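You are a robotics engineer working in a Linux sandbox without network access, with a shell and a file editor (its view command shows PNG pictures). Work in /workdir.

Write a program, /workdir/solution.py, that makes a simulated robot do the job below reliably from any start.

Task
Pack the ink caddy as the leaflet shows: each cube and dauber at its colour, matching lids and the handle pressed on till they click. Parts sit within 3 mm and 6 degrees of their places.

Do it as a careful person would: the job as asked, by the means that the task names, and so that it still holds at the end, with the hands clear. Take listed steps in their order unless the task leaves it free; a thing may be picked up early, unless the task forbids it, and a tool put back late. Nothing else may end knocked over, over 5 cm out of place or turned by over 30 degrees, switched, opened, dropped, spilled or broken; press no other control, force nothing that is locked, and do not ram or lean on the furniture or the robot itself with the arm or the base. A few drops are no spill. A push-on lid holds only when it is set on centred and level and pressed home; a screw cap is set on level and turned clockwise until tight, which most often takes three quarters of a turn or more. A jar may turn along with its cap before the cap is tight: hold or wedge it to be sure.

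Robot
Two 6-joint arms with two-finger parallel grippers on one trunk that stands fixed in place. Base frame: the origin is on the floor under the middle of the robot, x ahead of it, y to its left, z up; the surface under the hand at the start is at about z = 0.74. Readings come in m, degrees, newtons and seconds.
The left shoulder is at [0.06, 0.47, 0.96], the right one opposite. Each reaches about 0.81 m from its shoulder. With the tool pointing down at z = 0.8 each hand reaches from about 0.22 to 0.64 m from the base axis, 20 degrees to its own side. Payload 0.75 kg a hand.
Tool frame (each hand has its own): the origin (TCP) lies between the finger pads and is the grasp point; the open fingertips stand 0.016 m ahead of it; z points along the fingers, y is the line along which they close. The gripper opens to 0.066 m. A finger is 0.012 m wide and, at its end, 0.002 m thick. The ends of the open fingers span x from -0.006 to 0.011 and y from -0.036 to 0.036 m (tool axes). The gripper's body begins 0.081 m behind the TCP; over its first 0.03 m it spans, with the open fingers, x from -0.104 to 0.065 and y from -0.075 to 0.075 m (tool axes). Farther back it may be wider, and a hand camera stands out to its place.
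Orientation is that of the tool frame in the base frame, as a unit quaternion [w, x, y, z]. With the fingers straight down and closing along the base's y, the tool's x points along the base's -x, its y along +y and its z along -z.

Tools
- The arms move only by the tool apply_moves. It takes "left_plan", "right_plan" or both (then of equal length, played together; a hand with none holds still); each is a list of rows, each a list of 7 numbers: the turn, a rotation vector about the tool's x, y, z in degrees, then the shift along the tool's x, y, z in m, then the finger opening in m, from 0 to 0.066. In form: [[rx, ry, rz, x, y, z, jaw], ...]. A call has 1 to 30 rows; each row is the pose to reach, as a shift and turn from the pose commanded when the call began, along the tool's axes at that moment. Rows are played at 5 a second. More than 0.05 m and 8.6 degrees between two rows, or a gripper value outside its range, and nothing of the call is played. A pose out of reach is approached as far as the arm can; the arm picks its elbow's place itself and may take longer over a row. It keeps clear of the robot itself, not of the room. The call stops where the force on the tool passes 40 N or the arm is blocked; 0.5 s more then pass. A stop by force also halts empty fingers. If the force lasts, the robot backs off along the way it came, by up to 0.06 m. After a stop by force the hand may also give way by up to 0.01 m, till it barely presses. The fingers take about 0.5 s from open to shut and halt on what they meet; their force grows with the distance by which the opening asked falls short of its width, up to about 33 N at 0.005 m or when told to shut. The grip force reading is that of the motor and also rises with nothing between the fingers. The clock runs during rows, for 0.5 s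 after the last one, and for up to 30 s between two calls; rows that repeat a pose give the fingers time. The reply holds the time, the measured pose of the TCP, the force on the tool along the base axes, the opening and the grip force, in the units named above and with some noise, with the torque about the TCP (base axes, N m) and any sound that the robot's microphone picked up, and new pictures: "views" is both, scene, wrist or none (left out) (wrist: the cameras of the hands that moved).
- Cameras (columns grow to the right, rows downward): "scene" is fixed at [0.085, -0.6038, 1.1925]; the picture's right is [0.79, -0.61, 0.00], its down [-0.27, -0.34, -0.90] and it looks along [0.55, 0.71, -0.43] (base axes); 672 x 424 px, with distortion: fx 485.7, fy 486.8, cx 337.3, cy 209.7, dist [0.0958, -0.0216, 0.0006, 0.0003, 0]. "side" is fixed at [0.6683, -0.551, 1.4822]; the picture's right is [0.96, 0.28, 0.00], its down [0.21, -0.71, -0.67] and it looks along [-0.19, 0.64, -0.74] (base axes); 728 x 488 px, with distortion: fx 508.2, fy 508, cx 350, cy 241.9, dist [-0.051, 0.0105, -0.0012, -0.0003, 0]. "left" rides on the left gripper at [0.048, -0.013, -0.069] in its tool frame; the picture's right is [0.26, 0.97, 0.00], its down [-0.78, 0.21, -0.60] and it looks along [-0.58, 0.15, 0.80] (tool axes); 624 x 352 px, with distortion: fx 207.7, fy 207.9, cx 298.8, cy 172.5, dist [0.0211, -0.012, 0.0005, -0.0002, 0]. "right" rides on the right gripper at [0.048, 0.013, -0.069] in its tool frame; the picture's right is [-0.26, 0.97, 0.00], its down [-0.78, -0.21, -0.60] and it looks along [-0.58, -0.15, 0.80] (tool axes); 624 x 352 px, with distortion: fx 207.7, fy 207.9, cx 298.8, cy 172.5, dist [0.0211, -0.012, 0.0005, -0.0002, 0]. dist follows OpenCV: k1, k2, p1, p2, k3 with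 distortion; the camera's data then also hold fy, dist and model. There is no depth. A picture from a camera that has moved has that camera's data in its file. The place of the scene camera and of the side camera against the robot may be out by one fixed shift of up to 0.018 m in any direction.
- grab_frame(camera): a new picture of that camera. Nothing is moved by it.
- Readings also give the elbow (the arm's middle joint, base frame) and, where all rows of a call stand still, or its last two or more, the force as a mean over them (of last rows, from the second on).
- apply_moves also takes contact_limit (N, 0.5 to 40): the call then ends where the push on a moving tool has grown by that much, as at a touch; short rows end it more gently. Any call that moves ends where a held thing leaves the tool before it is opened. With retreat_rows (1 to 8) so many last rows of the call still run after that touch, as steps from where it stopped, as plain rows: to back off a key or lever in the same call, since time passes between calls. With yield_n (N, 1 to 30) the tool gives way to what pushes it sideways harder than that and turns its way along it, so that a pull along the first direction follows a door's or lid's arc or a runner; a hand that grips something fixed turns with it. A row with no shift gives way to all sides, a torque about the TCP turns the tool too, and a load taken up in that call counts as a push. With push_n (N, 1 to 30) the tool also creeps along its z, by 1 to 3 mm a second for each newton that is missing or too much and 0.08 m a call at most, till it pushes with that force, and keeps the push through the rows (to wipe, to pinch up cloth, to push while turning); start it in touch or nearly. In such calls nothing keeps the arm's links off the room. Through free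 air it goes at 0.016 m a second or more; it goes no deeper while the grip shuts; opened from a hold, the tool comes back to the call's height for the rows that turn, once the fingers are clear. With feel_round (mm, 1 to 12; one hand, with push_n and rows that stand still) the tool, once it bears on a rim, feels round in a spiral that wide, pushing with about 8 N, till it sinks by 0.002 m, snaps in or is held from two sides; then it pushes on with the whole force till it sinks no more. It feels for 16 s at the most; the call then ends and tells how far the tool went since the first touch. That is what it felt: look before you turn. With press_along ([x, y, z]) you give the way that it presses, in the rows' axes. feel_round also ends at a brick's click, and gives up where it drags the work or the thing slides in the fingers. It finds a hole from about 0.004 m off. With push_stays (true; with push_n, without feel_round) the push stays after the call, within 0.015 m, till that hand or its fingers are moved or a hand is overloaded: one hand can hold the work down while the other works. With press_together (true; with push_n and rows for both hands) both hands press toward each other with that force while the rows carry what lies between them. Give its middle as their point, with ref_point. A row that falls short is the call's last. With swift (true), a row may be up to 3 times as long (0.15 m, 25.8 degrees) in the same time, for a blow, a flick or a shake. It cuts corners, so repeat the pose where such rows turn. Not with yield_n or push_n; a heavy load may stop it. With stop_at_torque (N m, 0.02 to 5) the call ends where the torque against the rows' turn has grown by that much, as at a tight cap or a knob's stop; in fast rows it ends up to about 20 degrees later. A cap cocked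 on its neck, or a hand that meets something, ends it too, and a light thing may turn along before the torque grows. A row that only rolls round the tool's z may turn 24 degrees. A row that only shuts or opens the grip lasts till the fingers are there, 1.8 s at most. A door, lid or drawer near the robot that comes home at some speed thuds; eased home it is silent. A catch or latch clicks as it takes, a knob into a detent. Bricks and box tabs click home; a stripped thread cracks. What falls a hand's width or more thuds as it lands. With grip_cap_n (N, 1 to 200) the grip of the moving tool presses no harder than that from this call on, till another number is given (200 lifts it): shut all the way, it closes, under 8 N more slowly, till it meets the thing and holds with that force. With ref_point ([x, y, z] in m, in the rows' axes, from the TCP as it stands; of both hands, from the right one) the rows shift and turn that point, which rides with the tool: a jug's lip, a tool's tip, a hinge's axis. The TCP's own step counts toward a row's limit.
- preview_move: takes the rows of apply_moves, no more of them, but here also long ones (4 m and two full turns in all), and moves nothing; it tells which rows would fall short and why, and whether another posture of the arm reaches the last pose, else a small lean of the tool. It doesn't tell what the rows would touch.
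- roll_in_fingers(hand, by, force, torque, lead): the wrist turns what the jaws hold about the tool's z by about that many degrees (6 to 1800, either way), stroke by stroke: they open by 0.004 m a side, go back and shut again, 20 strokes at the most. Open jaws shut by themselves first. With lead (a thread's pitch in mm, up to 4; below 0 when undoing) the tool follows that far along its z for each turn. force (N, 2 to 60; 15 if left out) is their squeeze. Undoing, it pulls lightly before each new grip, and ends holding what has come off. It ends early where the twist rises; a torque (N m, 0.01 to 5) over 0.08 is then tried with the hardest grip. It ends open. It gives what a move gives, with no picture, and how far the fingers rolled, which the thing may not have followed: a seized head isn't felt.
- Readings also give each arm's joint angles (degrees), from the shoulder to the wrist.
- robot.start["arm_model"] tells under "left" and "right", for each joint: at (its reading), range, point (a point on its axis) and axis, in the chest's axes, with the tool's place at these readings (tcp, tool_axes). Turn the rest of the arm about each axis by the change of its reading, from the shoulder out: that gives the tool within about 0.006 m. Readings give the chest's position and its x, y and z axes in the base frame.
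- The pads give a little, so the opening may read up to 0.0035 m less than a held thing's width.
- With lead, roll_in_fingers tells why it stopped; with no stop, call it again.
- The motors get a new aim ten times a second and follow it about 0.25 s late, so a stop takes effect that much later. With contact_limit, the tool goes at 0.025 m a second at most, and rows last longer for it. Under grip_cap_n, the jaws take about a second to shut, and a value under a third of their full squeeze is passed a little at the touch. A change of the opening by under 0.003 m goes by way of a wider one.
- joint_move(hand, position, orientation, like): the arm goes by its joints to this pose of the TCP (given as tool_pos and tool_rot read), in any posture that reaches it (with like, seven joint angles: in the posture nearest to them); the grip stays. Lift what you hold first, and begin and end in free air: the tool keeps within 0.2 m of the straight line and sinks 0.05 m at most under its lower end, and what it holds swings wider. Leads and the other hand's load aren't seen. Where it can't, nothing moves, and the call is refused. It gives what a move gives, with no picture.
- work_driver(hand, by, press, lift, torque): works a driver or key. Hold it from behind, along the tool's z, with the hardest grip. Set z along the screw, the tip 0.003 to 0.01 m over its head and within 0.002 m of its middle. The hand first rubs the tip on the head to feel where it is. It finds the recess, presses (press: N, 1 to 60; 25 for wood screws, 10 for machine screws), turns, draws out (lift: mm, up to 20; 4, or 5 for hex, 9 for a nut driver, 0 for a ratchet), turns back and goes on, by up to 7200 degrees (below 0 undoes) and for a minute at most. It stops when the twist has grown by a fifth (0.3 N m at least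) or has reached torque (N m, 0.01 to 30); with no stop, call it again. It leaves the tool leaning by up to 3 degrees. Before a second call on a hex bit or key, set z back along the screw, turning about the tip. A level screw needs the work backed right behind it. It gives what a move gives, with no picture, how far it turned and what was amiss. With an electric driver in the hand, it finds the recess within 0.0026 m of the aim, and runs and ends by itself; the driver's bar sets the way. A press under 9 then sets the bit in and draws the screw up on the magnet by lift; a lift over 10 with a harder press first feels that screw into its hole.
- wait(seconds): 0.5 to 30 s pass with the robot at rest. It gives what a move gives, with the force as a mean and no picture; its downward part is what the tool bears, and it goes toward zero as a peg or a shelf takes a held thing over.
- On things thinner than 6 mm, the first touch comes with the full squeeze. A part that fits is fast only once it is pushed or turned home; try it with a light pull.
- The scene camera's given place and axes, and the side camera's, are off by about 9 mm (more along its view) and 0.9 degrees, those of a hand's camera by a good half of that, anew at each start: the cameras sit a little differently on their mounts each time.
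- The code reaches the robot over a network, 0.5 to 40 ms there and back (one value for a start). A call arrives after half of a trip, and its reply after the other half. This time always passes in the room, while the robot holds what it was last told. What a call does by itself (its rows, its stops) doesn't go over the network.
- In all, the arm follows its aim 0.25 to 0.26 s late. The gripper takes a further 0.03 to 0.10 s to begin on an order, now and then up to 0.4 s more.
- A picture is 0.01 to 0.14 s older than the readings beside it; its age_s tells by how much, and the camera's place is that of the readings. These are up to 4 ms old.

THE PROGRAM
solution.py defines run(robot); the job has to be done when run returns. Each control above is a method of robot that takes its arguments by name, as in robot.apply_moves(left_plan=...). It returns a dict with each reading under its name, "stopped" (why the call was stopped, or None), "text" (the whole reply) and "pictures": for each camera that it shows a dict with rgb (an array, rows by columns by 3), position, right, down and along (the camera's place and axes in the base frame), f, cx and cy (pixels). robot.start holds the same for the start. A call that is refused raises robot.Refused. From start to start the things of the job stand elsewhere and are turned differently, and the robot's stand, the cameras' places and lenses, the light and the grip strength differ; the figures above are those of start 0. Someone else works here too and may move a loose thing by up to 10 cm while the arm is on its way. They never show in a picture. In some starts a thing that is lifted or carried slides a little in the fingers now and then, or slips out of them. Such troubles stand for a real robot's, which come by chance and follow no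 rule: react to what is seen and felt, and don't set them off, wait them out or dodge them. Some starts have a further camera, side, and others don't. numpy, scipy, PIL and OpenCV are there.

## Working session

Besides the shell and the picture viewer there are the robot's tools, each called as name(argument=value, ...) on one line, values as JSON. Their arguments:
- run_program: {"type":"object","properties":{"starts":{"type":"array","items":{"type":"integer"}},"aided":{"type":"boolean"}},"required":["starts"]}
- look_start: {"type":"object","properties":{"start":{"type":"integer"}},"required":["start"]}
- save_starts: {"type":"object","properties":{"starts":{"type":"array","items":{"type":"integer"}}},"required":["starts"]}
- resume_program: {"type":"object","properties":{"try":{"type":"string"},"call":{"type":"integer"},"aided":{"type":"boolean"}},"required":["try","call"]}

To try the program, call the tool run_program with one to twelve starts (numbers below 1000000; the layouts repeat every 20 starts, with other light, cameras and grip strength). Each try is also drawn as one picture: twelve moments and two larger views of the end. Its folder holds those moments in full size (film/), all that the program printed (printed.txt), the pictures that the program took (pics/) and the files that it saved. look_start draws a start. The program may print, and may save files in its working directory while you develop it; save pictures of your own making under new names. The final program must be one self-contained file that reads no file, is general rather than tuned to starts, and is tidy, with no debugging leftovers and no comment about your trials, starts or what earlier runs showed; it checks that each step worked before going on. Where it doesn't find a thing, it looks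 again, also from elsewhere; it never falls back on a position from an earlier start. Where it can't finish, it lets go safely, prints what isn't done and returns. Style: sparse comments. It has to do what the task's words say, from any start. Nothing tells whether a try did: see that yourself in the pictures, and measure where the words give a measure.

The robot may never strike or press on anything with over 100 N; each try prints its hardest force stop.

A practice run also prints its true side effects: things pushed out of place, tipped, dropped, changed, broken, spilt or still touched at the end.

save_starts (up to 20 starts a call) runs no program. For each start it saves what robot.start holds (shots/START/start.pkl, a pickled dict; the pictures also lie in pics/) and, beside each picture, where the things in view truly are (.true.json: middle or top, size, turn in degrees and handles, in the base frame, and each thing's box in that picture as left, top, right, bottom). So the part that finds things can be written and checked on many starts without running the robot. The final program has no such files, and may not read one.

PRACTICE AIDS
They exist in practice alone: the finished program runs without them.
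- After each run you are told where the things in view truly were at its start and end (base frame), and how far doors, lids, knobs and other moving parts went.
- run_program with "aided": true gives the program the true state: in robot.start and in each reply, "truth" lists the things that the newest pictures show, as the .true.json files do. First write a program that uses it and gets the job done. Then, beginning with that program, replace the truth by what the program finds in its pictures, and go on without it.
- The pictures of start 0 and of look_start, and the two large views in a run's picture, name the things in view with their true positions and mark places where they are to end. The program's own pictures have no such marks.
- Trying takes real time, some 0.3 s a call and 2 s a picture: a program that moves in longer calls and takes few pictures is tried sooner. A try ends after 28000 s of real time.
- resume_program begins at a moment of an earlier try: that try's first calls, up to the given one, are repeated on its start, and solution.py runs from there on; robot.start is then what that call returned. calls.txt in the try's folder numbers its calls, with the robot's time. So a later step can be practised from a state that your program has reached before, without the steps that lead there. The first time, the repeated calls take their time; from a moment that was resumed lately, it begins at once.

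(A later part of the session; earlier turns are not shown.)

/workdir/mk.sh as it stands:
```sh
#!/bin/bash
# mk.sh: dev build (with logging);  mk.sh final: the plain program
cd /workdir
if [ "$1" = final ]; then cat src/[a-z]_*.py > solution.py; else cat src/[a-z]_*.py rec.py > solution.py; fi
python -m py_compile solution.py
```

```bash
cd /workdir && cat src/h_scene.py src/i_plan.py
```

```text
# ---------------------------------------------------------------- what is where

JITTER = np.r_[np.zeros((1, 6)), np.random.default_rng(0).normal(size=(120, 6))]
HALO = unit(np.array([way for way in itertools.product((-1, -0.4, 0.4, 1), repeat=3) if max(map(abs, way)) == 1]))
HALO /= abs(HALO).max(1, keepdims=True)
WORKTOP, STAND = Box(shift(0.5, 0, TABLE - 0.05), (0.6, 0.9, 0.05)), Box(shift(0, 0, 0.8), (0.168, 0.7, 0.035))
WAYS = rz(rad(range(0, 360, 45)))[:, :2, 0]
FOUND, SURE = 0.3, 0.45


def top_of(boxes, points, grow=0.0):
    """Height of the highest of these upright boxes at each point, or of the table."""
    height = np.full(points.shape[:-1], TABLE)
    for box in boxes:
        inside = abs((points - box.pose[:3, 3]) @ box.pose[:3, :2]) < box.half[:2] + grow
        height = np.maximum(height, (inside[..., 0] & inside[..., 1]) * (box.pose[2, 3] + box.half[2]))
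    return height


def better(*finds):
    return max(finds, key=lambda find: find[1])


class Scene:
    """Where everything was last seen."""

    def __init__(self):
        self.mats, self.handle = both_mats(), Handle()
        self.cubes, self.lids, self.daubers = ([kind(colour) for colour in HUES] for kind in (Cube, Lid, Dauber))
        self.steps = [self.cubes, self.lids, self.daubers, [self.handle]]
        self.parts = sum(self.steps, [])
        self.caddy = self.leaflet = None

    def floors(self):
        return [mat.felt.placed(mat.pose) for mat in self.mats.values() if mat.pose is not None]

    def holders(self):
        holders = [box.placed(mat.pose) for mat in self.mats.values() if mat.pose is not None for box in mat.holders]
        return holders + [box.placed(self.caddy) for box in CADDY_BOXES if self.caddy is not None]

    def things(self, but=None, lost_too=False):
        parts = [part for part in self.parts if part is not but and part.pose is not None and (lost_too or not part.lost)]
        return [box for part in parts for box in part.solids(part.pose)]

    def obstacles(self, but=None):
        leaflet = [] if self.leaflet is None else [LEAFLET.placed(self.leaflet)]
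        return [STAND, *leaflet, *self.holders(), *self.things(but, lost_too=True)]

    def assign(self, slots):
        self.handle.place, self.handle.marking = shift(z=DECK), CADDY_BOXES[0]
        for cube, lid, dauber in zip(self.cubes, self.lids, self.daubers):
            slot = slots[cube.colour]
            cube.place, lid.place = shift(*pocket(slot)), shift(*pocket(slot, POCKET_FLOOR + 14.4 * MM))
            dauber.place = shift(*hole(slot, DECK))
            cube.marking = lid.marking = dauber.marking = block(17, 38, 20, 39, 56 * slot[0], 41 * slot[1])

    def put_caddy(self, pose):
        self.caddy = flat(*pose[:2, 3], yaw_of(pose))
        for part in self.parts:
            if part.packed:
                part.pose = self.caddy @ part.place

    def note_packed(self, part):
        part.pose, part.lost, part.packed = self.caddy @ part.place, False, True

    def follow_caddy(self, view, screens=()):
        """The caddy's pose as this view has it."""
        screens = [*self.screens(None, self.caddy), *screens]
        best = Fit(None)
        for step in [(0, 0), *(5 * MM * WAYS), *(11 * MM * WAYS)]:
            fit = fit_pose([view], caddy_edges, self.caddy @ shift(*step), spread(1.5, 4), (8, 6, 4, 3, 2, 2), screens)
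            best = max(best, fit, key=lambda fit: fit.share * (fit.count > 20))
            if best.share > 0.62:
                break
        if best.share < 0.52:
            raise CaddyLost("the caddy is not where it was")
        self.put_caddy(best.pose)
        return best.pose

    def likeness(self, part, poses, views):
        """How well the colours in the views agree with the part at each pose, from 0 to 1, and how much of it is in view."""
        halo = apply(part.painted.pose, HALO * (part.painted.half + 3.5 * MM))
        groups = [(spots[:, :3], spots[:, 3:], shade or part.shade) for shade, spots in part.skin.items()]
        score, shown = 1, []
        for spots, normals, shade in groups + [(halo, None, part.shade)]:
            points = apply(poses, spots)
            bare = 1 if normals is None else points[..., 2] > top_of(self.holders(), points, -2 * MM) - MM
            agreed = weights = seen = np.zeros(len(poses))
            for view in views:
                pixels = view.project(points)
                free = view.usable(pixels)
                if not free.any():
                    continue
                eye = (view.pose[:3, 3] - poses[:, None, :3, 3]) @ poses[:, :3, :3]
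                value = view.has(shade, pixels)
                if normals is None:
                    excused = part.marking.placed(self.caddy).hides(2 * points - view.pose[:3, 3], view.pose[:3, 3])
                    value, facing = np.maximum(1 - value, 0.85 * excused), ~part.tinged.hides(2 * spots - eye, eye, 2.5 * MM)
                else:
                    facing = np.maximum((unit(eye - spots) * normals) @ np.ones(3) - 0.15, 0)
                weight, nearness = facing * bare * free, (0.15 / norm(eye[:, 0], axis=1)) ** 2
                seen = np.maximum(seen, weight.sum(1) / (facing.sum(1) + 1e-6))
                agreed, weights = agreed + nearness * (weight * value).sum(1), weights + nearness * weight.sum(1)
            score = score * ((agreed + 0.1) / (weights + 0.2)) ** (2 if normals is None else 1 if shade == part.shade else 0.5)
            shown.append(seen)
        return score, shown[0]

    def resting(self, part, turns, view, pixel):
        """Poses with these turns in which the part rests on something and its paint shows at the pixel."""
        centre, levels = part.painted.pose[:3, 3], TABLE + np.array([[0], [MAT], [DECK], [SPINE]])
        hull = apply(frame(turns), part.hull - centre)
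        lowest = hull[np.arange(len(turns)), hull[..., 2].argmin(1)]
        middles = view.on_plane(pixel, levels - lowest[:, 2])
        caddy = [box.placed(self.caddy) for box in CADDY_BOXES]
        floor, top = top_of(self.floors(), middles + lowest, -8 * MM), top_of(self.floors() + caddy, middles + lowest, 11 * MM)
        return frame(turns, middles - turns @ centre)[(floor < levels + 2 * MM) & (top > levels - 2 * MM)]

    def unrest(self, part, poses):
        """How far the part would be from resting at each pose: sunk into something, or unsupported on one side."""
        points = apply(poses, part.crust)
        aside = (points - apply(poses, [part.height / 2 * Z]))[..., :2] @ WAYS.T > -4 * MM
        upright = poses[:, 2, 2, None] > 0.99
        clear = np.min([box.distance(points) for box in [WORKTOP, *self.floors()]], 0)
        for box in self.holders():
            clear = np.minimum(clear, np.where(upright, abs(box.distance(points)), box.distance(points)))
        for box in self.things(part):
            if box.distance(poses[:, :3, 3]).min() < 0.05:
                clear = np.minimum(clear, box.distance(points))
        least = clear.min(1)
        return np.where(aside, clear[..., None], 1).min(1).max(1) - least + np.maximum(abs(least) - 2.5 * MM, 0)

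    def possible(self, part, poses):
        """No part is inside another or behind the leaflet, only an upright one can be inside a holder, and most lie the right way up."""
        core, page = apply(poses, np.outer([0.15, 0.5, 0.85], part.height * Z)), LEAFLET.placed(self.leaflet)
        free = (poses[:, 2, 2] > 0.9) | (np.min([box.distance(core) for box in self.holders()], (0, 2)) > MM)
        free &= ~page.hides(core[:, 1] - 6 * MM * X, core[:, 1] - 0.3 * self.leaflet[:3, 0])
        for box in self.things(part):
            free &= box.distance(core[:, 1]) > -MM
        usual = np.where(poses[:, 2, 2] > (-0.5 if part.round else 0.5), 1, 0.5)
        return free * usual * (0.5 + 0.5 / (1 + (self.unrest(part, poses) / (3 * MM)) ** 4))

    def merit(self, part, poses, views):
        likeness, shown = self.likeness(part, poses, views)
        looks, merit = likeness * np.minimum(shown / 0.8, 1), np.zeros(len(poses))
        best = np.argsort(-looks)[:20]
        merit[best] = looks[best] * self.possible(part, poses[best])
        return merit

    def screens(self, part, pose):
        """The boxes that may hide some of a thing."""
        boxes = self.things(part) + self.holders() if part else self.things(lost_too=True)
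        return [box for box in boxes if box.distance(pose[:3, 3]) < (0.08 if part else 0.15)]

    def refit(self, part, guess, views):
        """Fits a guessed pose to the colours and then to the edges; a level part stays level. Gives the pose and how good it is."""
        pose, level, centre = guess, not 0.04 < abs(guess[2, 2]) < 0.999, part.painted.pose[:3, 3]
        for scale in (1, 0.4):
            steps = JITTER * scale * spread([0, 0, 6], [3.5, 3.5, 0]) * part.looseness
            turns = rz(steps[:, 2]) @ pose[:3, :3]
            poses = frame(turns, apply(pose, centre) + steps[:, 3:] - turns @ centre)
            pose = poses[(self.likeness(part, poses, views)[0] - 0.01 * norm(JITTER, axis=1)).argmax()]
        sigma = spread([0.5, 0.5, 8], [3, 3, 1.5]) if level else spread(15, [3, 3, 2.5])
        fits = [part.fit(views, start, shift(*apply(start, centre)), sigma, self.screens(part, start)) for start in (guess, pose)]
        merits = self.merit(part, np.array([fit.pose for fit in fits]), views)
        return better(*[(part.like(fit.pose, guess), min(2 * merit, np.sqrt(merit), 1.5 * (1 - fit.hidden) ** 2) * fit.share * (1 if level else 0.9))
                        for fit, merit in zip(fits, merits)])

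    def seats(self, part):
        """Poses in which a holder would keep the part, or in which it may be stuck."""
        stand = [self.mats["right"].pose @ frame(rz(np.pi / 2), SOCKETS[0].pose[0, 3] * X + MAT * Z)] * (part is self.handle)
        rack = [self.mats["left"].pose @ shift(*spot[:2], MAT) for spot in RACK_HOLES] * part.round
        askew = self.caddy @ part.place @ frame(tilted([15], range(0, 360, 45), [0]), part.depth / 2 * Z)
        return [*stand, *rack, self.caddy @ part.place, *(askew if part.handled else [])]

    def shown(self, part, pose, view):
        return self.likeness(part, pose[None], [view])[1][0] > 0.5

    def find(self, part, views, around=(0, 0, 0), within=np.inf):
        """Searches the views for the part, or only so near to a spot. Gives the best pose and how good it is."""
        patches, twins = [], [box for twin in self.parts if twin is not part and twin.colour == part.colour and not twin.lost
                              for box in twin.solids(twin.pose)]
        for view, shade in itertools.product(views, {part.colour or part.shade, part.shade}):
            for pixel, area in view.patches(shade, part.tile):
                spot, eye = view.on_plane(pixel, TABLE + 0.02), view.pose[:3, 3]
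                size = np.sqrt(area) * norm(spot - eye) / view.focal[0] / part.width
                printed = LEAFLET.placed(self.leaflet).hides(view.on_plane(pixel, TABLE + 0.06), eye)
                taken = any(box.hides(view.on_plane(pixel, TABLE), eye) for box in twins)
                if 0.3 < size < 3 and norm(spot - eye) < 0.45 and norm((spot - around)[:2]) < within and not (printed or taken):
                    patches.append((view, pixel))
        best, groups = (None, 0), [[] for _ in part.attitudes + part.mishaps * part.handled]
        groups[0] += [seat for seat in self.seats(part) if norm((seat[:3, 3] - around)[:2]) < within]
        for guesses, turns in zip(groups, part.attitudes + part.mishaps):
            for view, pixel in patches:
                poses = self.resting(part, turns, view, pixel)
                if len(poses):
                    guesses += list(poses[np.argsort(-self.merit(part, poses, [view]))[:3]])
            scores = self.merit(part, np.array(guesses), views) if guesses else []
            for score, guess in sorted(zip(scores, guesses), key=lambda pair: -pair[0])[:3]:
                if score > max(0.4 * best[1], 0.03):
                    close = sorted(views, key=lambda view: norm((view.pose - guess)[:3, 3]) - self.shown(part, guess, view))
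                    best = better(best, self.refit(part, guess, close[:3]))
        return best

    def trace(self, part, guess, views, within):
        """The part's pose, at or within a distance of a guess, and how good it is."""
        pose, score = self.refit(part, guess, views)
        if score < 0.8:
            other, rival = self.find(part, views, guess[:3, 3], within)
            if rival > 1.1 * score:
                return part.like(other, guess), rival
        return pose, score

    def update(self, view, focus):
        """Follows a part and the loose parts around it."""
        spot = focus.middle
        pose, score = self.trace(focus, focus.pose, [view], 0.14)
        focus.pose, focus.lost = (pose, False) if score > FOUND else (focus.pose, True)
        for part in self.parts:
            distance = 0.1 if part.lost else norm(part.middle - spot)
            if not (part is focus or part.packed) and distance < 0.18:
                near = distance < 0.09 and self.shown(part, part.pose, view)
                pose, score = self.trace(part, part.pose, [view], 0.05) if near else self.find(part, [view], spot, 0.08)
                if score > SURE:
                    part.pose, part.lost = pose, False

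    def seated(self, part, view, caddy):
        """Whether the view, which has the caddy at this pose, shows the part in its place; None where that is hidden or glares."""
        goal, eye, spots = caddy @ part.place, view.pose[:3, 3], part.skin[None]
        screens, points = self.screens(part, goal), apply(goal, spots[:, :3])
        facing = np.maximum((unit(eye - points) * (spots[:, 3:] @ goal[:3, :3].T)).sum(1) - 0.15, 0)
        hidden = np.any([box.hides(points, eye, np.clip(box.distance(points).min() / 4 - MM, -MM, 4 * MM)) for box in screens], 0)
        agreed, glare = view.has(part.shade, view.project(points)), sample(view.rgb, view.project(points)).max(1) > 242
        weights = facing * view.shows(points) * ~hidden * np.maximum(agreed, ~glare)
        fit = part.fit([view], goal, goal, spread(2.5, 2), screens)
        distance, angle = apart(goal, part.like(fit.pose, goal))
        if weights.sum() <= 0.5 * facing.sum():
            return None
        return bool(fit.share * np.average(agreed, weights=weights) > 0.34 and distance < 3 * MM and angle < 4)
# ---------------------------------------------------------------- planning

REGRASP, BERTH = 6, 0.325
BACK = Box(shift(0.9, 0, TABLE), (0.22, 0.9, 0.11))


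def gaps(boxes, points):
    """The distance of each box from each set of points."""
    low, high = points.min((0, 1)), points.max((0, 1))
    rows = [box.distance(points).min(1) for box in boxes if box.distance((low + high) / 2) < norm(high - low) / 2 + 0.02]
    return np.array([np.ones(len(points)), *rows])


def trail(caddy, hook, pull):
    """The caddy's poses as a point of it is pulled along the table."""
    poses = [caddy]
    for step in [pull / 12] * 12:
        arm = poses[-1][:3, :3] @ hook * [1, 1, 0]
        R = rz(np.cross(arm, step)[2] / (0.07 ** 2 + arm @ arm))
        poses.append(frame(R @ poses[-1][:3, :3], poses[-1][:3, 3] + step + arm - R @ arm))
    return np.array(poses)


class Move:
    """One hand takes a part from a pose to another, or to its place."""

    def __init__(self, hand, grasp, opening, source, target, packs):
        self.hand, self.grasp, self.opening = hand, grasp, opening
        self.source, self.target, self.packs = source, target, packs


class Planner:
    """Chooses poses by their cost, which is infinite where an arm doesn't reach or the gripper would touch something."""

    def __init__(self, scene, calibration):
        self.scene, self.calibration = scene, calibration

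    def strain(self, hand, tools):
        q = self.calibration.joints(hand, np.array([tools, moved(tools, 0.06 * Z)]))
        slack = deg(np.minimum(q - LOWEST, HIGHEST - q)).min((0, -1))
        return np.where(slack > 0, 2 * np.exp(-abs(slack) / 6) + 0.15 * q[0, ..., 5] ** 2, np.inf)

    def crowding(self, tools, opening, but=None):
        points = apply(tools, gripper(opening))
        sweep = np.concatenate([points + rise * upward(tools)[:, None] for rise in (0, 0.02, 0.05)], 1)
        below, beside = gaps([WORKTOP, *self.scene.floors()], points), gaps(self.scene.obstacles(but), sweep)
        cost = 1.5 * np.exp(-abs(below) / (3 * MM)).sum(0) + 3 * np.exp(-abs(beside) / (4 * MM)).sum(0)
        return np.where(np.minimum(below.min(0), beside.min(0)) > 0, cost, np.inf)

    def costs(self, part, poses, opening, most_roll=5):
        """The cost of holding the part, by its pose, the hand, the grasp and the side that is taken."""
        tools = poses[:, None, None] @ part.spins @ np.array([[grasp.tool] for grasp in part.grasps])
        lean, roll = deg(np.arctan2(-tools[..., 2, 0], -tools[..., 2, 2])), deg(np.arcsin(abs(tools[..., 2, 1]).clip(0, 1)))
        worth = (abs(lean) < 62) & (roll < most_roll)
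        tools, cost = tools[worth], ((lean[worth] - 12) / 25) ** 2 + (roll[worth] / 14) ** 2
        cost = cost + np.array([self.strain(hand, tools) for hand in SIDE])
        reached = np.isfinite(cost).any(0)
        if reached.any():
            cost[:, reached] += self.crowding(tools[reached], opening, part)
        costs = np.full((2, *worth.shape), np.inf)
        costs[:, worth] = cost
        return costs.swapaxes(0, 1)

    def rests(self, part, opening, avoid=()):
        """Poses of the part at a few clear spots of the table, and their costs."""
        grid = np.stack(np.meshgrid(np.arange(0.26, 0.6, 0.02), np.arange(-0.44, 0.45, 0.02), TABLE), -1).reshape(-1, 3)
        boxes = [*self.scene.floors(), *self.scene.obstacles(part), *avoid]
        room = np.min([box.distance(grid) for box in boxes], 0)
        spots = [grid[(np.minimum(room, 0.08) - 0.2 * norm(grid[:, :2] - anchor, axis=1) + (room > 0.04)).argmax()]
                 for anchor in ((0.34, 0.3), (0.34, -0.3), (0.5, 0))]
        groups = [part.rests(spot) for spot in spots]
        poses, costs = np.concatenate(groups), np.concatenate([self.costs(part, group, opening) for group in groups])
        costs[gaps(boxes, apply(poses, part.crust)).min(0) < 6 * MM] = np.inf
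        return poses, costs

    def plan(self, part, avoid=None):
        """The first move of the cheapest way to the part's place; or, with boxes to avoid, a move to a clear spot."""
        goal = self.scene.caddy @ part.place
        last = self.costs(part, goal[None], part.width + 9 * MM)
        last[:, :, [not part.pitches[0] <= grasp.pitch <= part.pitches[1] for grasp in part.grasps]] = np.inf
        for opening in part.width + np.array([13, 6]) * MM:
            first = self.costs(part, part.pose[None], opening, 32)[0]
            first[:, [tilt_of(part.pose) < grasp.least_tilt for grasp in part.grasps]] = np.inf
            poses, costs, onward = goal[None], last, np.zeros(1)
            if avoid is not None:
                poses, costs = self.rests(part, opening, avoid)
                onward = REGRASP * (poses[:, 2, 2] < 0.5)
            elif not (first.min(-1) + last.min(-1)).min() < REGRASP + first.min() + last.min():
                poses, costs = (np.concatenate(pair) for pair in zip((poses, costs), self.rests(part, opening)))
                between_poses = (costs.min(-1)[:, None] + costs.min(-1)).min((2, 3)) + REGRASP
                onward = np.r_[0, np.full(len(poses) - 1, np.inf)]
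                for _ in range(3):
                    onward = np.minimum(onward, (between_poses + onward).min(1))
            total = first.min(-1) + costs.min(-1) + onward[:, None, None]
            k, hand, way = np.unravel_index(total.argmin(), total.shape)
            if np.isfinite(total.min()):
                source, target = (part.spins[cost[hand, way].argmin()] for cost in (first, costs[k]))
                return Move(list(SIDE)[hand], part.grasps[way], opening, part.pose @ source, poses[k] @ target, avoid is None and k == 0)
        return None

    def rest_for(self, part, hand, grasp):
        """Where a hand can put down the part it holds."""
        poses, costs = self.rests(part, part.width + 13 * MM)
        costs = costs[:, list(SIDE).index(hand), part.grasps.index(grasp)]
        k, side = np.unravel_index(costs.argmin(), costs.shape)
        return poses[k] @ part.spins[side]

    def vantage(self, spot, distance, swerve=0, hands=tuple(SIDE)):
        """The hand and the tool pose that look down on a spot most easily."""
        leans, options = np.arange(0, 46, 5), []
        for hand, short in itertools.product(hands, (0, 0.04, 0.08, 0.14, 0.24, 0.36)):
            aim = spot + short * unit((parking(hand)[:3, 3] - spot) * [1, 1, 0])
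            tools = pointing(aim, bearing(hand, aim) + swerve, leans) @ shift(0.01, 0, -distance)
            costs = self.strain(hand, tools) + self.crowding(tools, OPEN) + (leans / 20) ** 2 + 150 * short
            costs[gaps([BACK], apply(tools, gripper(OPEN))).min(0) < 0] = np.inf
            options += [(cost, hand, tool) for cost, tool in zip(costs, tools)]
        cost, hand, tool = min(options, key=lambda option: option[0])
        if not np.isfinite(cost):
            raise Setback("no arm can look there")
        return hand, tool

    def lookout(self, hand, holder):
        """A pose from which a hand sees both legs of the handle while the other hand, at this pose, sets it in."""
        headings = np.arange(-180, 180, 10)
        tools = pointing(apply(self.scene.caddy, 0.045 * Z), headings, 40) @ shift(0.02, 0, -0.185)
        other = Box(holder @ shift(-0.02, 0, -0.15), (0.09, 0.08, 0.1))
        costs = self.strain(hand, tools) + self.crowding(tools, OPEN) + 4 * np.cos(rad(headings) - yaw_of(self.scene.caddy)) ** 2
        costs += 5 * np.exp(-gaps([other], apply(tools, gripper(OPEN))).min(0) / 0.012)
        costs += 10 * (SIDE[hand] * np.sin(rad(headings)) > 0.2)
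        return tools[costs.argmin()]

    def haul(self):
        """The hole by which to draw the caddy into both arms' reach, the pull, and the poses that it passes."""
        scene, options = self.scene, []
        rim = apply(shift(z=5 * MM), square_edges(np.zeros(3), 0.104, 0.086, DARK, 9)[:, :3])
        taken = [dauber.place[:2, 3] for dauber in scene.daubers if dauber.packed]
        for hook, y in itertools.product(map(hole, SLOTS), np.arange(-0.03, 0.031, 0.015)):
            if not any(norm(hook[:2] - place) < MM for place in taken):
                pull = np.array([BERTH, y, TABLE]) - scene.caddy[:3, 3]
                poses = trail(scene.caddy, hook, pull)
                points = apply(poses[1:], rim)
                loose = [box for part in scene.parts if not (part.lost or part.packed) for box in part.solids(part.pose)]
                cost = abs(poses[-1, 1, 3]) / 0.02 + apart(poses[0], poses[-1])[1] / 15 - poses[0, :3, :3] @ hook @ unit(pull) / 0.05
                cost += 6 * np.exp(-gaps(scene.floors(), points).min() / 0.006) + 2 * (gaps(loose, points).min(1) < 0.012).sum()
                options.append((cost, hook, pull, poses))
        return min(options, key=lambda option: option[0])[1:]

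    def hooking(self, spot, pull):
        """The hand, heading and lean with which the fingertips get from a spot to the end of a pull."""
        leans, options = np.arange(10, 41, 2.5), []
        for hand, swerve in itertools.product(SIDE, (0, 15, -15)):
            heading = bearing(hand, spot) + swerve
            ends = [pointing(end, heading, leans) @ shift(*-TIP) for end in (spot, spot + pull)]
            costs = self.strain(hand, ends[0]) + self.strain(hand, ends[1]) + (leans / 15) ** 2 + abs(heading) / 60
            costs += self.crowding(moved(ends[0], 0.008 * Z), 0)
            options += [(cost, hand, heading, lean) for cost, lean in zip(costs, leans)]
        return min(options)[1:]
```

```bash
cd /workdir && cat src/f_parts.py src/d_hand.py src/e_calibration.py
```

```text
# ---------------------------------------------------------------- the parts

def chroma(rgb):
    rgb = np.asarray(rgb, float)
    return rgb - rgb.mean(-1, keepdims=True)


PALETTE = {"red": (190, 45, 55), "orange": (220, 120, 45), "yellow": (220, 190, 45),
           "green": (70, 145, 65), "blue": (55, 120, 200), "purple": (120, 65, 170)}
TINT = {colour: unit(chroma(rgb)) for colour, rgb in PALETTE.items()}
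WOOD, WALNUT = unit(chroma((200, 160, 115))), unit((-0.2, -0.7, -0.7))
FACES = np.array([X, Y, -X, -Y])


def stack_edges(eye, levels, contrast, corner=0.0):
    """Outline of a convex stack of squares, each given by its half width and height in millimetres."""
    half, z = np.array(levels).T * MM
    sides = [(FACES @ eye - half[i]) * (z[i + 1] - z[i]) + (eye[2] - z[i]) * (half[i] - half[i + 1]) > 0
             for i in range(len(z) - 1)]
    front = np.array([np.full(4, eye[2] < z[0]), *sides, np.full(4, eye[2] > z[-1])])
    rows = []
    for k, i in itertools.product(range(4), range(len(z))):
        out, along = FACES[k], FACES[(k + 1) % 4]
        if front[i, k] != front[i + 1, k]:
            middle, end = out * half[i] + z[i] * Z, along * (half[i] - corner)
            rows.append(line_edge(middle - end, middle + end, unit(z.mean() * Z - middle), contrast, 7))
        if i and front[i, k] != front[i, (k + 1) % 4]:
            a, b = [(out + along) * (half[j] - corner) + z[j] * Z for j in (i - 1, i)]
            aside = unit(np.cross(Z, eye - a))
            aside *= np.sign(aside @ a)
            rows.append(line_edge(a + aside * corner, b + aside * corner, -aside, contrast, int(1 + (b - a)[2] / 0.0045)))
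    return np.vstack(rows)


def box_edges(eye, box, contrast, counts):
    """Outline of an upright box, with so many samples on its edges along x, y and z."""
    centre, half, axes = box.pose[:3, 3], box.half, np.eye(3)
    rows = [np.zeros((0, 12))]
    for k, s, t in itertools.product(range(3), (1, -1), (1, -1)):
        i, j = (k + 1) % 3, (k + 2) % 3
        if counts[k] and (s * (eye - centre)[i] > half[i]) != (t * (eye - centre)[j] > half[j]):
            out, end = s * half[i] * axes[i] + t * half[j] * axes[j], half[k] * axes[k]
            rows.append(line_edge(centre + out - end, centre + out + end, -unit(out), contrast, counts[k]))
    return np.vstack(rows)


def rod_edges(eye, radius, heights, contrast):
    toward, swing = np.arctan2(eye[1], eye[0]), np.arccos(min(radius / np.hypot(*eye[:2]), 1))
    outs = [np.array([np.cos(a), np.sin(a), 0]) for a in (toward - swing, toward + swing)]
    return np.vstack([edge_rows(out * radius + np.outer(heights, Z), Z, -out, contrast) for out in outs])


def arc_edges(eye, radius, height, inward, contrast, angles=(-50, -25, 0, 25, 50)):
    a = np.arctan2(eye[1], eye[0]) + rad(angles)
    out = np.c_[np.cos(a), np.sin(a), 0 * a]
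    return edge_rows(out * radius + height * Z, np.cross(Z, out), inward, contrast)


def dome_edges(eye, radius, bottom, top, contrast):
    size = np.array([radius, radius, top - bottom])
    sight = (eye - bottom * Z) / size
    way, distance = unit(sight), norm(sight)
    across, a = unit(np.cross(way, Z)), rad(np.arange(0, 181, 18))[:, None]
    ball = way / distance + np.sqrt(max(1 - distance ** -2, 0)) * (np.cos(a) * across + np.sin(a) * np.cross(across, way))
    points, normals = ball * size + bottom * Z, unit(ball / size)
    return edge_rows(points, unit(np.cross(normals, eye - points)), -normals, contrast)


def face_spots(half, height, ticks):
    """Points and normals on the four sides of a square prism, given in millimetres."""
    return np.array([[*(out * half + np.cross(Z, out) * tick + height * Z) * MM, *out] for out in FACES for tick in ticks])


def plate_spots(height, up, ticks):
    return np.array([[x * MM, y * MM, height * MM, 0, 0, up] for x in ticks for y in ticks])


def ring_spots(radius, height, rise=0):
    out = -circle_edge(np.zeros(3), 1, DARK, 8)[:, 6:9]
    return np.c_[(out * radius + height * Z) * MM, out * np.cos(rad(rise)) + Z * np.sin(rad(rise))]


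def tilted(tilts, headings, spins):
    return np.array([rz(rad(h)) @ ry(rad(t)) @ rz(rad(s)) for t in tilts for h in headings for s in spins])


SPINS, COMPASS, PITCHES = range(0, 90, 15), range(0, 360, 15), np.arange(-180, 180, 7.5)


class Grasp:
    """The fingertips at x, z (millimetres) of a piece of a part, with the tool pitched from that piece's axis."""

    def __init__(self, pitch, x, z, width, piece=np.eye(4), least_tilt=0):
        self.pitch, self.width, self.piece, self.least_tilt = pitch, width, piece, least_tilt
        self.tool = piece @ pointing((x * np.sign(pitch) * MM, 0, z * MM), 0, pitch) @ shift(*-TIP)

    def centred(self, hold):
        """The pads centre the piece and turn it square to them."""
        held = hold @ self.piece
        z = unit(held[:3, 2] * [1, 0, 1])
        return frame(np.c_[np.cross(Y, z), Y, z], held[:3, 3] * [1, 0, 1]) @ inv(self.piece)


class Part:
    """A thing to pack. Its frame has z up from the middle of its foot.

    pinch: where the fingertips go, by the tool's pitch; pitches: those with which it can be set in
    depth: how far it sinks into its place; marking: where else the caddy bears its colour
    presses: the forces to try until it clicks
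    skin: spots on its surface, by their colour
    attitudes: how it may lie, in groups; mishaps: how else, once it has been handled
    """

    sides, round, clicks, presses, pitches, looseness, tile = 4, False, False, [], (-10, 38), 1, 1000

    def __init__(self, colour=None):
        self.colour, self.shade, self.tint = colour, colour, TINT.get(colour)
        self.pose = self.place = self.marking = None
        self.lost, self.packed, self.handled, self.moves = True, False, False, 0
        self.spins = frame(rz(np.arange(self.sides) * 2 * np.pi / self.sides))
        self.crust = np.vstack([box.crust(6 * MM) for box in self.boxes])
        x, z = (np.interp(abs(PITCHES), list(self.pinch), values) for values in zip(*self.pinch.values()))
        self.grasps = [Grasp(*spot, self.width) for spot in zip(PITCHES, x, z)]

    def __str__(self):
        return " ".join(filter(None, (self.colour, type(self).__name__.lower())))

    @property
    def middle(self):
        return apply(self.pose, self.height / 2 * Z)

    def bright_edges(self, eye):
        """The edges that no shadow can imitate."""
        return self.edges(eye)

    def fit(self, views, pose, pivot, sigma, screens=()):
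        """Fits the part's pose, which may shift and turn about the pivot's axes by some sigma."""
        inside = inv(pivot) @ pose

        def placed(model):
            return lambda eye: edges_at(inside, model(apply(inv(inside), eye)))
        rough = fit_pose(views, placed(self.bright_edges), pivot, 2 * sigma, (6, 4, 3, 2), screens)
        fine = fit_pose(views, placed(self.edges), rough.pose, sigma, (2, 2), screens, pivot)
        return Fit(fine.pose @ inside, np.sqrt(rough.share * fine.share), fine.count, hidden=fine.hidden)

    def fit_held(self, view, tool, hold):
        """How the part sits between the fingertips, in which it may have slid and turned."""
        best, lead = Fit(hold), -np.inf
        for sunk, angle in itertools.product((0, 3.5, -3.5, 7, -7, 10.5, -10.5), (0, 12, -12, 26, -26)):
            start = shift(*TIP - sunk * MM * unit(tool[2, :3] * [1, 0, 1])) @ frame(ry(rad(angle))) @ shift(*-TIP) @ hold
            odds = abs(sunk) / 120 + abs(angle) / 200
            if 1 - odds > lead:
                fit = self.fit([view], tool @ start, tool @ shift(*TIP), spread([1.5, 6, 1.5], [2.5, 0.7, 2.5]))
                if fit.share - odds > lead:
                    best, lead = Fit(inv(tool) @ fit.pose, fit.share), fit.share - odds
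        return best

    def aside(self, caddy, tool):
        """How far beside its place it hovers, to show against the caddy's white."""
        return 12 * MM * tool[:3, 0]

    def solids(self, pose):
        return [box.placed(pose) for box in self.boxes]

    def like(self, pose, other):
        """Of the poses that look the same as this one, the nearest to the other."""
        R = pose[:3, :3].T @ other[:3, :3]
        spin = np.arctan2(R[1, 0] - R[0, 1], R[0, 0] + R[1, 1])
        return pose @ frame(rz(spin if self.round else spin - wrap(spin, 2 * np.pi / self.sides)))

    def rests(self, spot):
        """Poses in which the part can be put down at a spot, upright or on its side."""
        turns = np.r_[tilted([0], [0], range(0, 360 // self.sides, 30)), tilted([90], range(0, 360, 30), [90])]
        middles = spot - np.outer(apply(frame(turns), self.hull - self.height / 2 * Z)[..., 2].min(1), Z)
        return frame(turns, middles - turns[..., 2] * self.height / 2)


class Cube(Part):
    width, height, depth = 33 * MM, 20 * MM, 6 * MM
    pinch = {0: (0, 7.8), 45: (0, 11), 135: (0, 11), 180: (0, 5)}
    boxes = [block(16.5, 16.5, 0, 13.2), block(14, 14, 13.2, 19.7)]
    hull = np.vstack([box.corners for box in boxes])
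    painted = tinged = boxes[1]
    skin = {None: np.r_[plate_spots(19.7, 1, (-9, 0, 9)), face_spots(14, 15.5, (-7, 7))],
            "black": np.r_[face_spots(16.5, 9.5, (-11, 0, 11)), plate_spots(0, -1, (-10, 0, 10))]}
    attitudes = [tilted([0], [0], SPINS), tilted([20], range(0, 360, 30), SPINS), tilted([90], COMPASS, [0])]
    mishaps = [tilted([45], range(0, 360, 30), SPINS), tilted([180], [0], SPINS)]

    def bright_edges(self, eye):
        pad = stack_edges(eye, [(14.05, 13.2), (14.05, 16.4), (12.1, 19.7)], self.tint)
        return pad[~block(16, 16, 0, 12.5).hides(pad[:, :3], eye)]

    def edges(self, eye):
        body = stack_edges(eye, [(16.4, 0), (16.5, 13.2)], DARK)
        return np.vstack([body[~block(14, 14, 13.2, 17).hides(body[:, :3], eye, 1.5 * MM)], self.bright_edges(eye)])

    def way_in(self, corner):
        """One corner dips into the pocket and slides to its walls; then the cube is levelled."""
        def tipped(along, up, tilt):
            pivot = corner * self.width / 2
            return frame(turn(np.cross(Z, corner) * rad(tilt)), pivot + (corner * along + Z * up) * MM) @ shift(*-pivot)
        return [(tipped(-2, 10, 5), 0 * Z), (tipped(-2, 3, 5), -5 * Z), (tipped(1.5, 3, 5), 0.5 * corner - 5 * Z),
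                (tipped(1, 0, 0), 0.5 * corner - 6 * Z), (shift(), -8 * Z)]


class Lid(Part):
    width, height, depth, clicks, presses = 33.3 * MM, 10.6 * MM, 5.3 * MM, True, [15]
    pinch = {0: (0, 2.4), 45: (0, 5.8), 135: (0, 5.8), 180: (0, 8.2)}
    boxes = [block(16.4, 16.4, 0, 10.6)]
    hull = boxes[0].corners
    painted = tinged = boxes[0]
    skin = {None: np.r_[plate_spots(10.6, 1, (-12.5, 12.5)), ring_spots(13.5, 10.6, 90), face_spots(16.4, 5, (-10, 0, 10)),
                        plate_spots(0, -1, (-10, 0, 10))],
            "white": ring_spots(7.5, 10.6, 90)}
    attitudes = [tilted([0], [0], SPINS), tilted([18], range(0, 360, 30), SPINS), tilted([180], [0], SPINS)]
    mishaps = [tilted([45], range(0, 360, 30), SPINS), tilted([90], COMPASS, [0]), tilted([155], range(0, 360, 30), SPINS)]

    def __init__(self, colour):
        super().__init__(colour)
        self.shade = "pale " + colour

    def edges(self, eye):
        outline = stack_edges(eye, [(16.4, 0), (16.4, 10.6)], self.tint, 2.3 * MM)
        if eye[2] < self.height + 0.15 * norm(eye):
            return outline
        return np.vstack([outline, circle_edge(self.height * Z, 10 * MM, unit(-self.tint - 0.7 * DARK))])

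    def way_in(self, corner):
        return [(shift(z=8 * MM), 0 * Z), (shift(z=-MM), -3 * Z), (shift(z=-MM), -10 * Z)]


class Dauber(Part):
    width, height, depth, sides, round = 16 * MM, 48 * MM, 12 * MM, 24, True
    pinch = {0: (0, 30), 30: (0.5, 30), 45: (1.5, 30), 90: (5, 26), 135: (1.5, 20), 180: (0, 18)}
    boxes = [block(7.3, 7.3, 0, 47)]
    hull = np.r_[ring_spots(7.8, 0), ring_spots(7.8, 42), ring_spots(3, 48)][:, :3]
    painted, tinged = block(7, 7, 29, 47), boxes[0]
    skin = {None: np.r_[plate_spots(48, 1, [0]), ring_spots(4.5, 46, 55), ring_spots(7.6, 41, 10), ring_spots(7.8, 32.5)],
            "wood": np.vstack([ring_spots(7.8, height) for height in (3, 10, 17, 24)])}
    attitudes = [tilted([0], [0], [0]), tilted([90], COMPASS, [0]), tilted([66], COMPASS, [0])]
    mishaps = [tilted([45], range(0, 360, 30), [0]), tilted([115], COMPASS, [0])]

    def edges(self, eye):
        endwise = abs(unit(eye - self.height / 2 * Z)[2])
        paint, wood = unit(self.tint - 0.6 * WOOD), unit(WOOD + 0.5 * endwise * DARK)
        body = np.linspace(3, 26, 1 + int(8 * np.sqrt(1 - endwise ** 2))) * MM
        return np.vstack([rod_edges(eye, 7.7 * MM, body, wood), rod_edges(eye, 7.8 * MM, [32 * MM], self.tint),
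                          dome_edges(eye, 7.7 * MM, 41 * MM, 48 * MM, self.tint), arc_edges(eye, 7.8 * MM, 29 * MM, Z, paint),
                          arc_edges(eye, 7.5 * MM * np.sign(eye[2]), 0.5 * MM, Z, wood)])

    def aside(self, caddy, tool):
        return (-24 if self.place[0, 3] > 0 else 24) * MM * caddy[:3, 0]

    def way_in(self, corner):
        return [(shift(z=16 * MM), 0 * Z), (shift(z=7 * MM), 0 * Z), (shift(), -3 * Z)]


class Handle(Part):
    width, height, depth, sides, clicks, presses, pitches = 16 * MM, 91 * MM, 12 * MM, 2, True, [14, 18, 22], (-16, 23)
    pinch = {0: (0, 77), 30: (0, 79)}
    boxes = [block(91.5, 7.5, 72, 90.5), block(4.7, 6.8, 0, 72, 87), block(4.7, 6.8, 0, 72, -87)]
    hull = np.vstack([box.corners for box in boxes])
    painted = tinged = boxes[0]
    looseness, tile = np.array([0.3, 0.3, 0.3, 1.2, 1.2, 1]), 15
    skin = {None: np.array([[x * MM, y * 7.5 * MM, (90.5 if y == 0 else 81) * MM, 0, y, y == 0] for x in range(-84, 85, 14) for y in (-1, 0, 1)]
                           + [[x * MM, y * 6.8 * MM, z * MM, 0, y, 0] for x in (-87, 87) for y in (-1, 1) for z in (25, 40, 55)])}
    attitudes, mishaps = [tilted([0], [0], range(0, 180, 4)), tilted([90], range(0, 360, 4), [90])], []

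    def __init__(self):
        super().__init__()
        self.shade = "walnut"
        # lying flat, it is taken by a leg and stood up
        leg = flat(87 * MM, 0, np.pi / 2, 0)
        self.grasps += [Grasp(way * pitch, (pitch - 20) / 20, 36, 10.4 * MM, leg, 45) for way in (1, -1) for pitch in (45, 52, 60, 75, 90, 105)]

    def edges(self, eye):
        rows = []
        for box, counts in zip(self.boxes, [(30, 3, 3), (0, 0, 14), (0, 0, 14)]):
            edges = box_edges(eye, box, WALNUT, counts)
            for other in self.boxes:
                if other is not box:
                    edges = edges[~other.hides(edges[:, :3], eye, 1.5 * MM)]
            rows.append(edges)
        return np.vstack(rows)

    def aside(self, caddy, tool):
        return np.zeros(3)

    def way_in(self, corner):
        return [(shift(z=16 * MM), 0 * Z), (shift(z=10 * MM), -4 * Z), (shift(z=6 * MM), -10 * Z), (shift(), -10 * Z)]


# ---------------------------------------------------------------- the gripper

OPEN = 0.066
TIP = np.array([3.5, 0, 16]) * MM
WEDGE = np.array([[-1.5, 0, 16], [8.5, 0, 16], [8.5, 1.8, 16], [-1.5, 1.8, 16], [-27, 7.2, -55], [19, 7, -50],
                  [19.5, 26.5, -39], [-27, 25, -55]]) * MM
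KNUCKLE = np.array([[22.5 + 7.6 * np.cos(a), y, -52.3 + 7.6 * np.sin(a)]
                    for a in rad(range(0, 360, 20)) for y in (6.8, 24.5)]) * MM
ROOT = np.array([[x, y, z] for x, z in ((23, -50), (23, -76), (-25, -58), (-10, -76)) for y in (6.8, 24.5)]) * MM


def on_finger(points, side, opening):
    return (np.asarray(points) + Y * opening / 2) * [1, side, 1]


def shell(low, high, step):
    """Points on the sides and the front of a box, given in millimetres."""
    ticks = [np.linspace(a, b, int((b - a) / by) + 2) for a, b, by in zip(low, high, (step, step, 40))]
    points = np.stack(np.meshgrid(*ticks), -1).reshape(-1, 3)
    return points[((points == low) | (points == high))[:, :2].any(1) | (points[:, 2] == high[2])] * MM


RIBS = np.r_[WEDGE[:4], [WEDGE[2:4].mean(0)]], np.r_[WEDGE[4:], [WEDGE[6:].mean(0)]]
FINGER = np.vstack([*(RIBS[0] + share * (RIBS[1] - RIBS[0]) for share in np.linspace(0, 1, 9) ** 1.4), KNUCKLE[::5], ROOT])
# the finger rail, the bracket, the camera and the wrist, each with a margin
BODY = np.vstack([shell((-30, -79, -105), (30, 79, -72), 16), shell((-108, -31, -115), (-40, 31, -77), 16),
                  shell((38, -30, -90), (70, 30, -56), 16), shell((-36, -36, -235), (36, 36, -125), 40)])


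def gripper(opening):
    return np.vstack([on_finger(FINGER, 1, opening), on_finger(FINGER, -1, opening), BODY])


def upward(tool):
    """The steepest way out between the fingers."""
    return unit(Z - tool[..., 2:3, 1] * tool[..., :3, 1])


def finger_edges(opening):
    rows = []
    for side in (1, -1):
        far, near, outer, far_root, near_root = on_finger(np.r_[WEDGE[:3], [[-0.0234, 0.00615, -0.045],
                                                                           [0.01664, 0.0203, -0.025]]], side, opening)
        rows += [line_edge(far, far_root, [1, side, 0], DARK, 24), line_edge(outer, near_root, [-1, -side, 0], DARK, 14),
                 line_edge(far + MM * X, near - MM * X, -Z, DARK, 3)]
    return np.vstack(rows)


def paint(view, points, margin):
    """Takes the outline of points, given in the camera's frame, out of the usable picture."""
    corners = np.clip(view.pixels(points), -5000, 5000)
    hull = cv2.convexHull(corners.round().astype(np.int32))
    cv2.fillConvexPoly(view.free, hull, 0)
    cv2.polylines(view.free, [hull], True, 0, 2 * margin + 1)


def hide_fingers(view, mount):
    for side in (1, -1):
        for piece, margin in ((WEDGE, 2), (KNUCKLE, 4), (ROOT, 6)):
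            paint(view, apply(inv(mount), on_finger(piece, side, view.opening)), margin)


def fit_fingers(view, hand):
    """The tool's pose in the camera's frame, from the outline of the empty fingers."""
    edges, nominal = finger_edges(view.opening), inv(nominal_mount(hand))
    view.pose = np.eye(4)
    best = Fit(nominal)
    for step in sorted(itertools.product((0, -8 * MM, 8 * MM), repeat=3), key=norm):
        fit = fit_pose([view], lambda eye: edges, nominal @ shift(*step), spread(0.6, 5), (16, 12, 8, 5, 3, 2, 2), prior=nominal)
        best = max(best, fit, key=lambda f: f.share)
        if best.share > 0.88:
            break
    return best


# ---------------------------------------------------------------- calibration

def whitening(fit, floor):
    covariance = np.linalg.inv(fit.information + np.diag(spread(10, 50) ** -2.0)) + np.diag(floor ** 2)
    return np.linalg.cholesky(np.linalg.inv(covariance)).T


class Calibration:
    """Joint offsets, hand shifts and camera mounts of both arms, from sightings of the fingers, the caddy and the mats."""

    def __init__(self):
        self.errors = {hand: np.zeros(15) for hand in SIDE}
        self.mounts = {hand: nominal_mount(hand) for hand in SIDE}
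        self.fingers, self.whites, self.sightings, self.places = {}, {}, [], {}

    def tool(self, hand, q):
        return forward(hand, q + self.errors[hand][:6]) @ shift(*self.errors[hand][6:9])

    def joints(self, hand, T):
        return wrap(inverse(hand, T @ shift(*-self.errors[hand][6:9])) - self.errors[hand][:6])

    def place(self, view):
        view.tool = self.tool(view.hand, view.q)
        view.pose, view.white = view.tool @ self.mounts[view.hand], self.whites.get(view.hand)

    def add_fingers(self, hand, fit):
        self.fingers[hand] = fit.pose, whitening(fit, spread(0.15, 0.2))
        self.mounts[hand] = inv(fit.pose)

    def add_sighting(self, mark, view, fit):
        """Notes the sight of a thing that lies flat on the table, and has not moved since it was seen under this mark."""
        self.places.setdefault(mark, np.r_[fit.pose[:2, 3], yaw_of(fit.pose)])
        self.sightings.append((whitening(fit, spread(0.15, 0.5)), view.hand, view.q, inv(view.pose) @ fit.pose, mark))

    def pose_of(self, mark):
        return flat(*self.places[mark])

    def miss(self, hand, q, seen, mark):
        return twist_of(inv(self.tool(hand, q) @ self.mounts[hand] @ seen) @ self.pose_of(mark))

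    def agrees(self, mark):
        """Whether the sightings under a mark fit together, without a far shift of a hand."""
        misses = [self.miss(*sighting)[3:] for _, *sighting in self.sightings if sighting[-1] == mark]
        return norm([*misses, *(error[6:9] for error in self.errors.values())], axis=1).max() < 0.012

    def forget(self, mark):
        self.sightings = [sighting for sighting in self.sightings if sighting[-1] != mark]
        self.solve()

    def solve(self):
        def take(x):
            self.errors, self.places = dict(zip(SIDE, x[:30].reshape(2, 15))), dict(zip(self.places, x[30:].reshape(-1, 3)))
            self.mounts = {hand: twist(self.errors[hand][9:]) @ inv(self.fingers[hand][0]) for hand in SIDE}

        def misses(x):
            take(x)
            rows = [weight @ self.miss(*sighting) for weight, *sighting in self.sightings]
            for hand, error in self.errors.items():
                rows += [error[:6] / rad([1.5, 0.8, 0.8, 3, 2, 3]), error[6:9] / (3 * MM), self.fingers[hand][1] @ error[9:]]
            return np.concatenate(rows)

        start = np.concatenate([*self.errors.values(), *self.places.values()])
        take(least_squares(misses, start, loss="soft_l1", f_scale=2, x_scale=0.01, ftol=1e-3).x)
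```

```bash
cd /workdir && ls runs | tail -40 && ./mk.sh && ls cfg.py 2>/dev/null; python -m pyflakes solution.py 2>/dev/null | head; df -h /workdir | tail -1; free -g
```

```text
021_start37
022_start20
022_start23
022_start35
023_start20
023_start23
023_start35
023_start36
024_start20
024_start21
024_start22
024_start23
024_start25
024_start27
024_start35
024_start38
025_start20
025_start24
025_start26
025_start28
025_start29
025_start30
025_start31
025_start32
025_start33
025_start34
025_start37
025_start39
026_start20
026_start22
026_start24
026_start25
026_start26
026_start28
026_start29
026_start30
026_start32
026_start34
026_start37
026_start39
/dev/vda        252G  5.4G   76G   7% /
               total        used        free      shared  buff/cache   available
Mem:               3           0           3           0           0           3
Swap:              0           0           0
```

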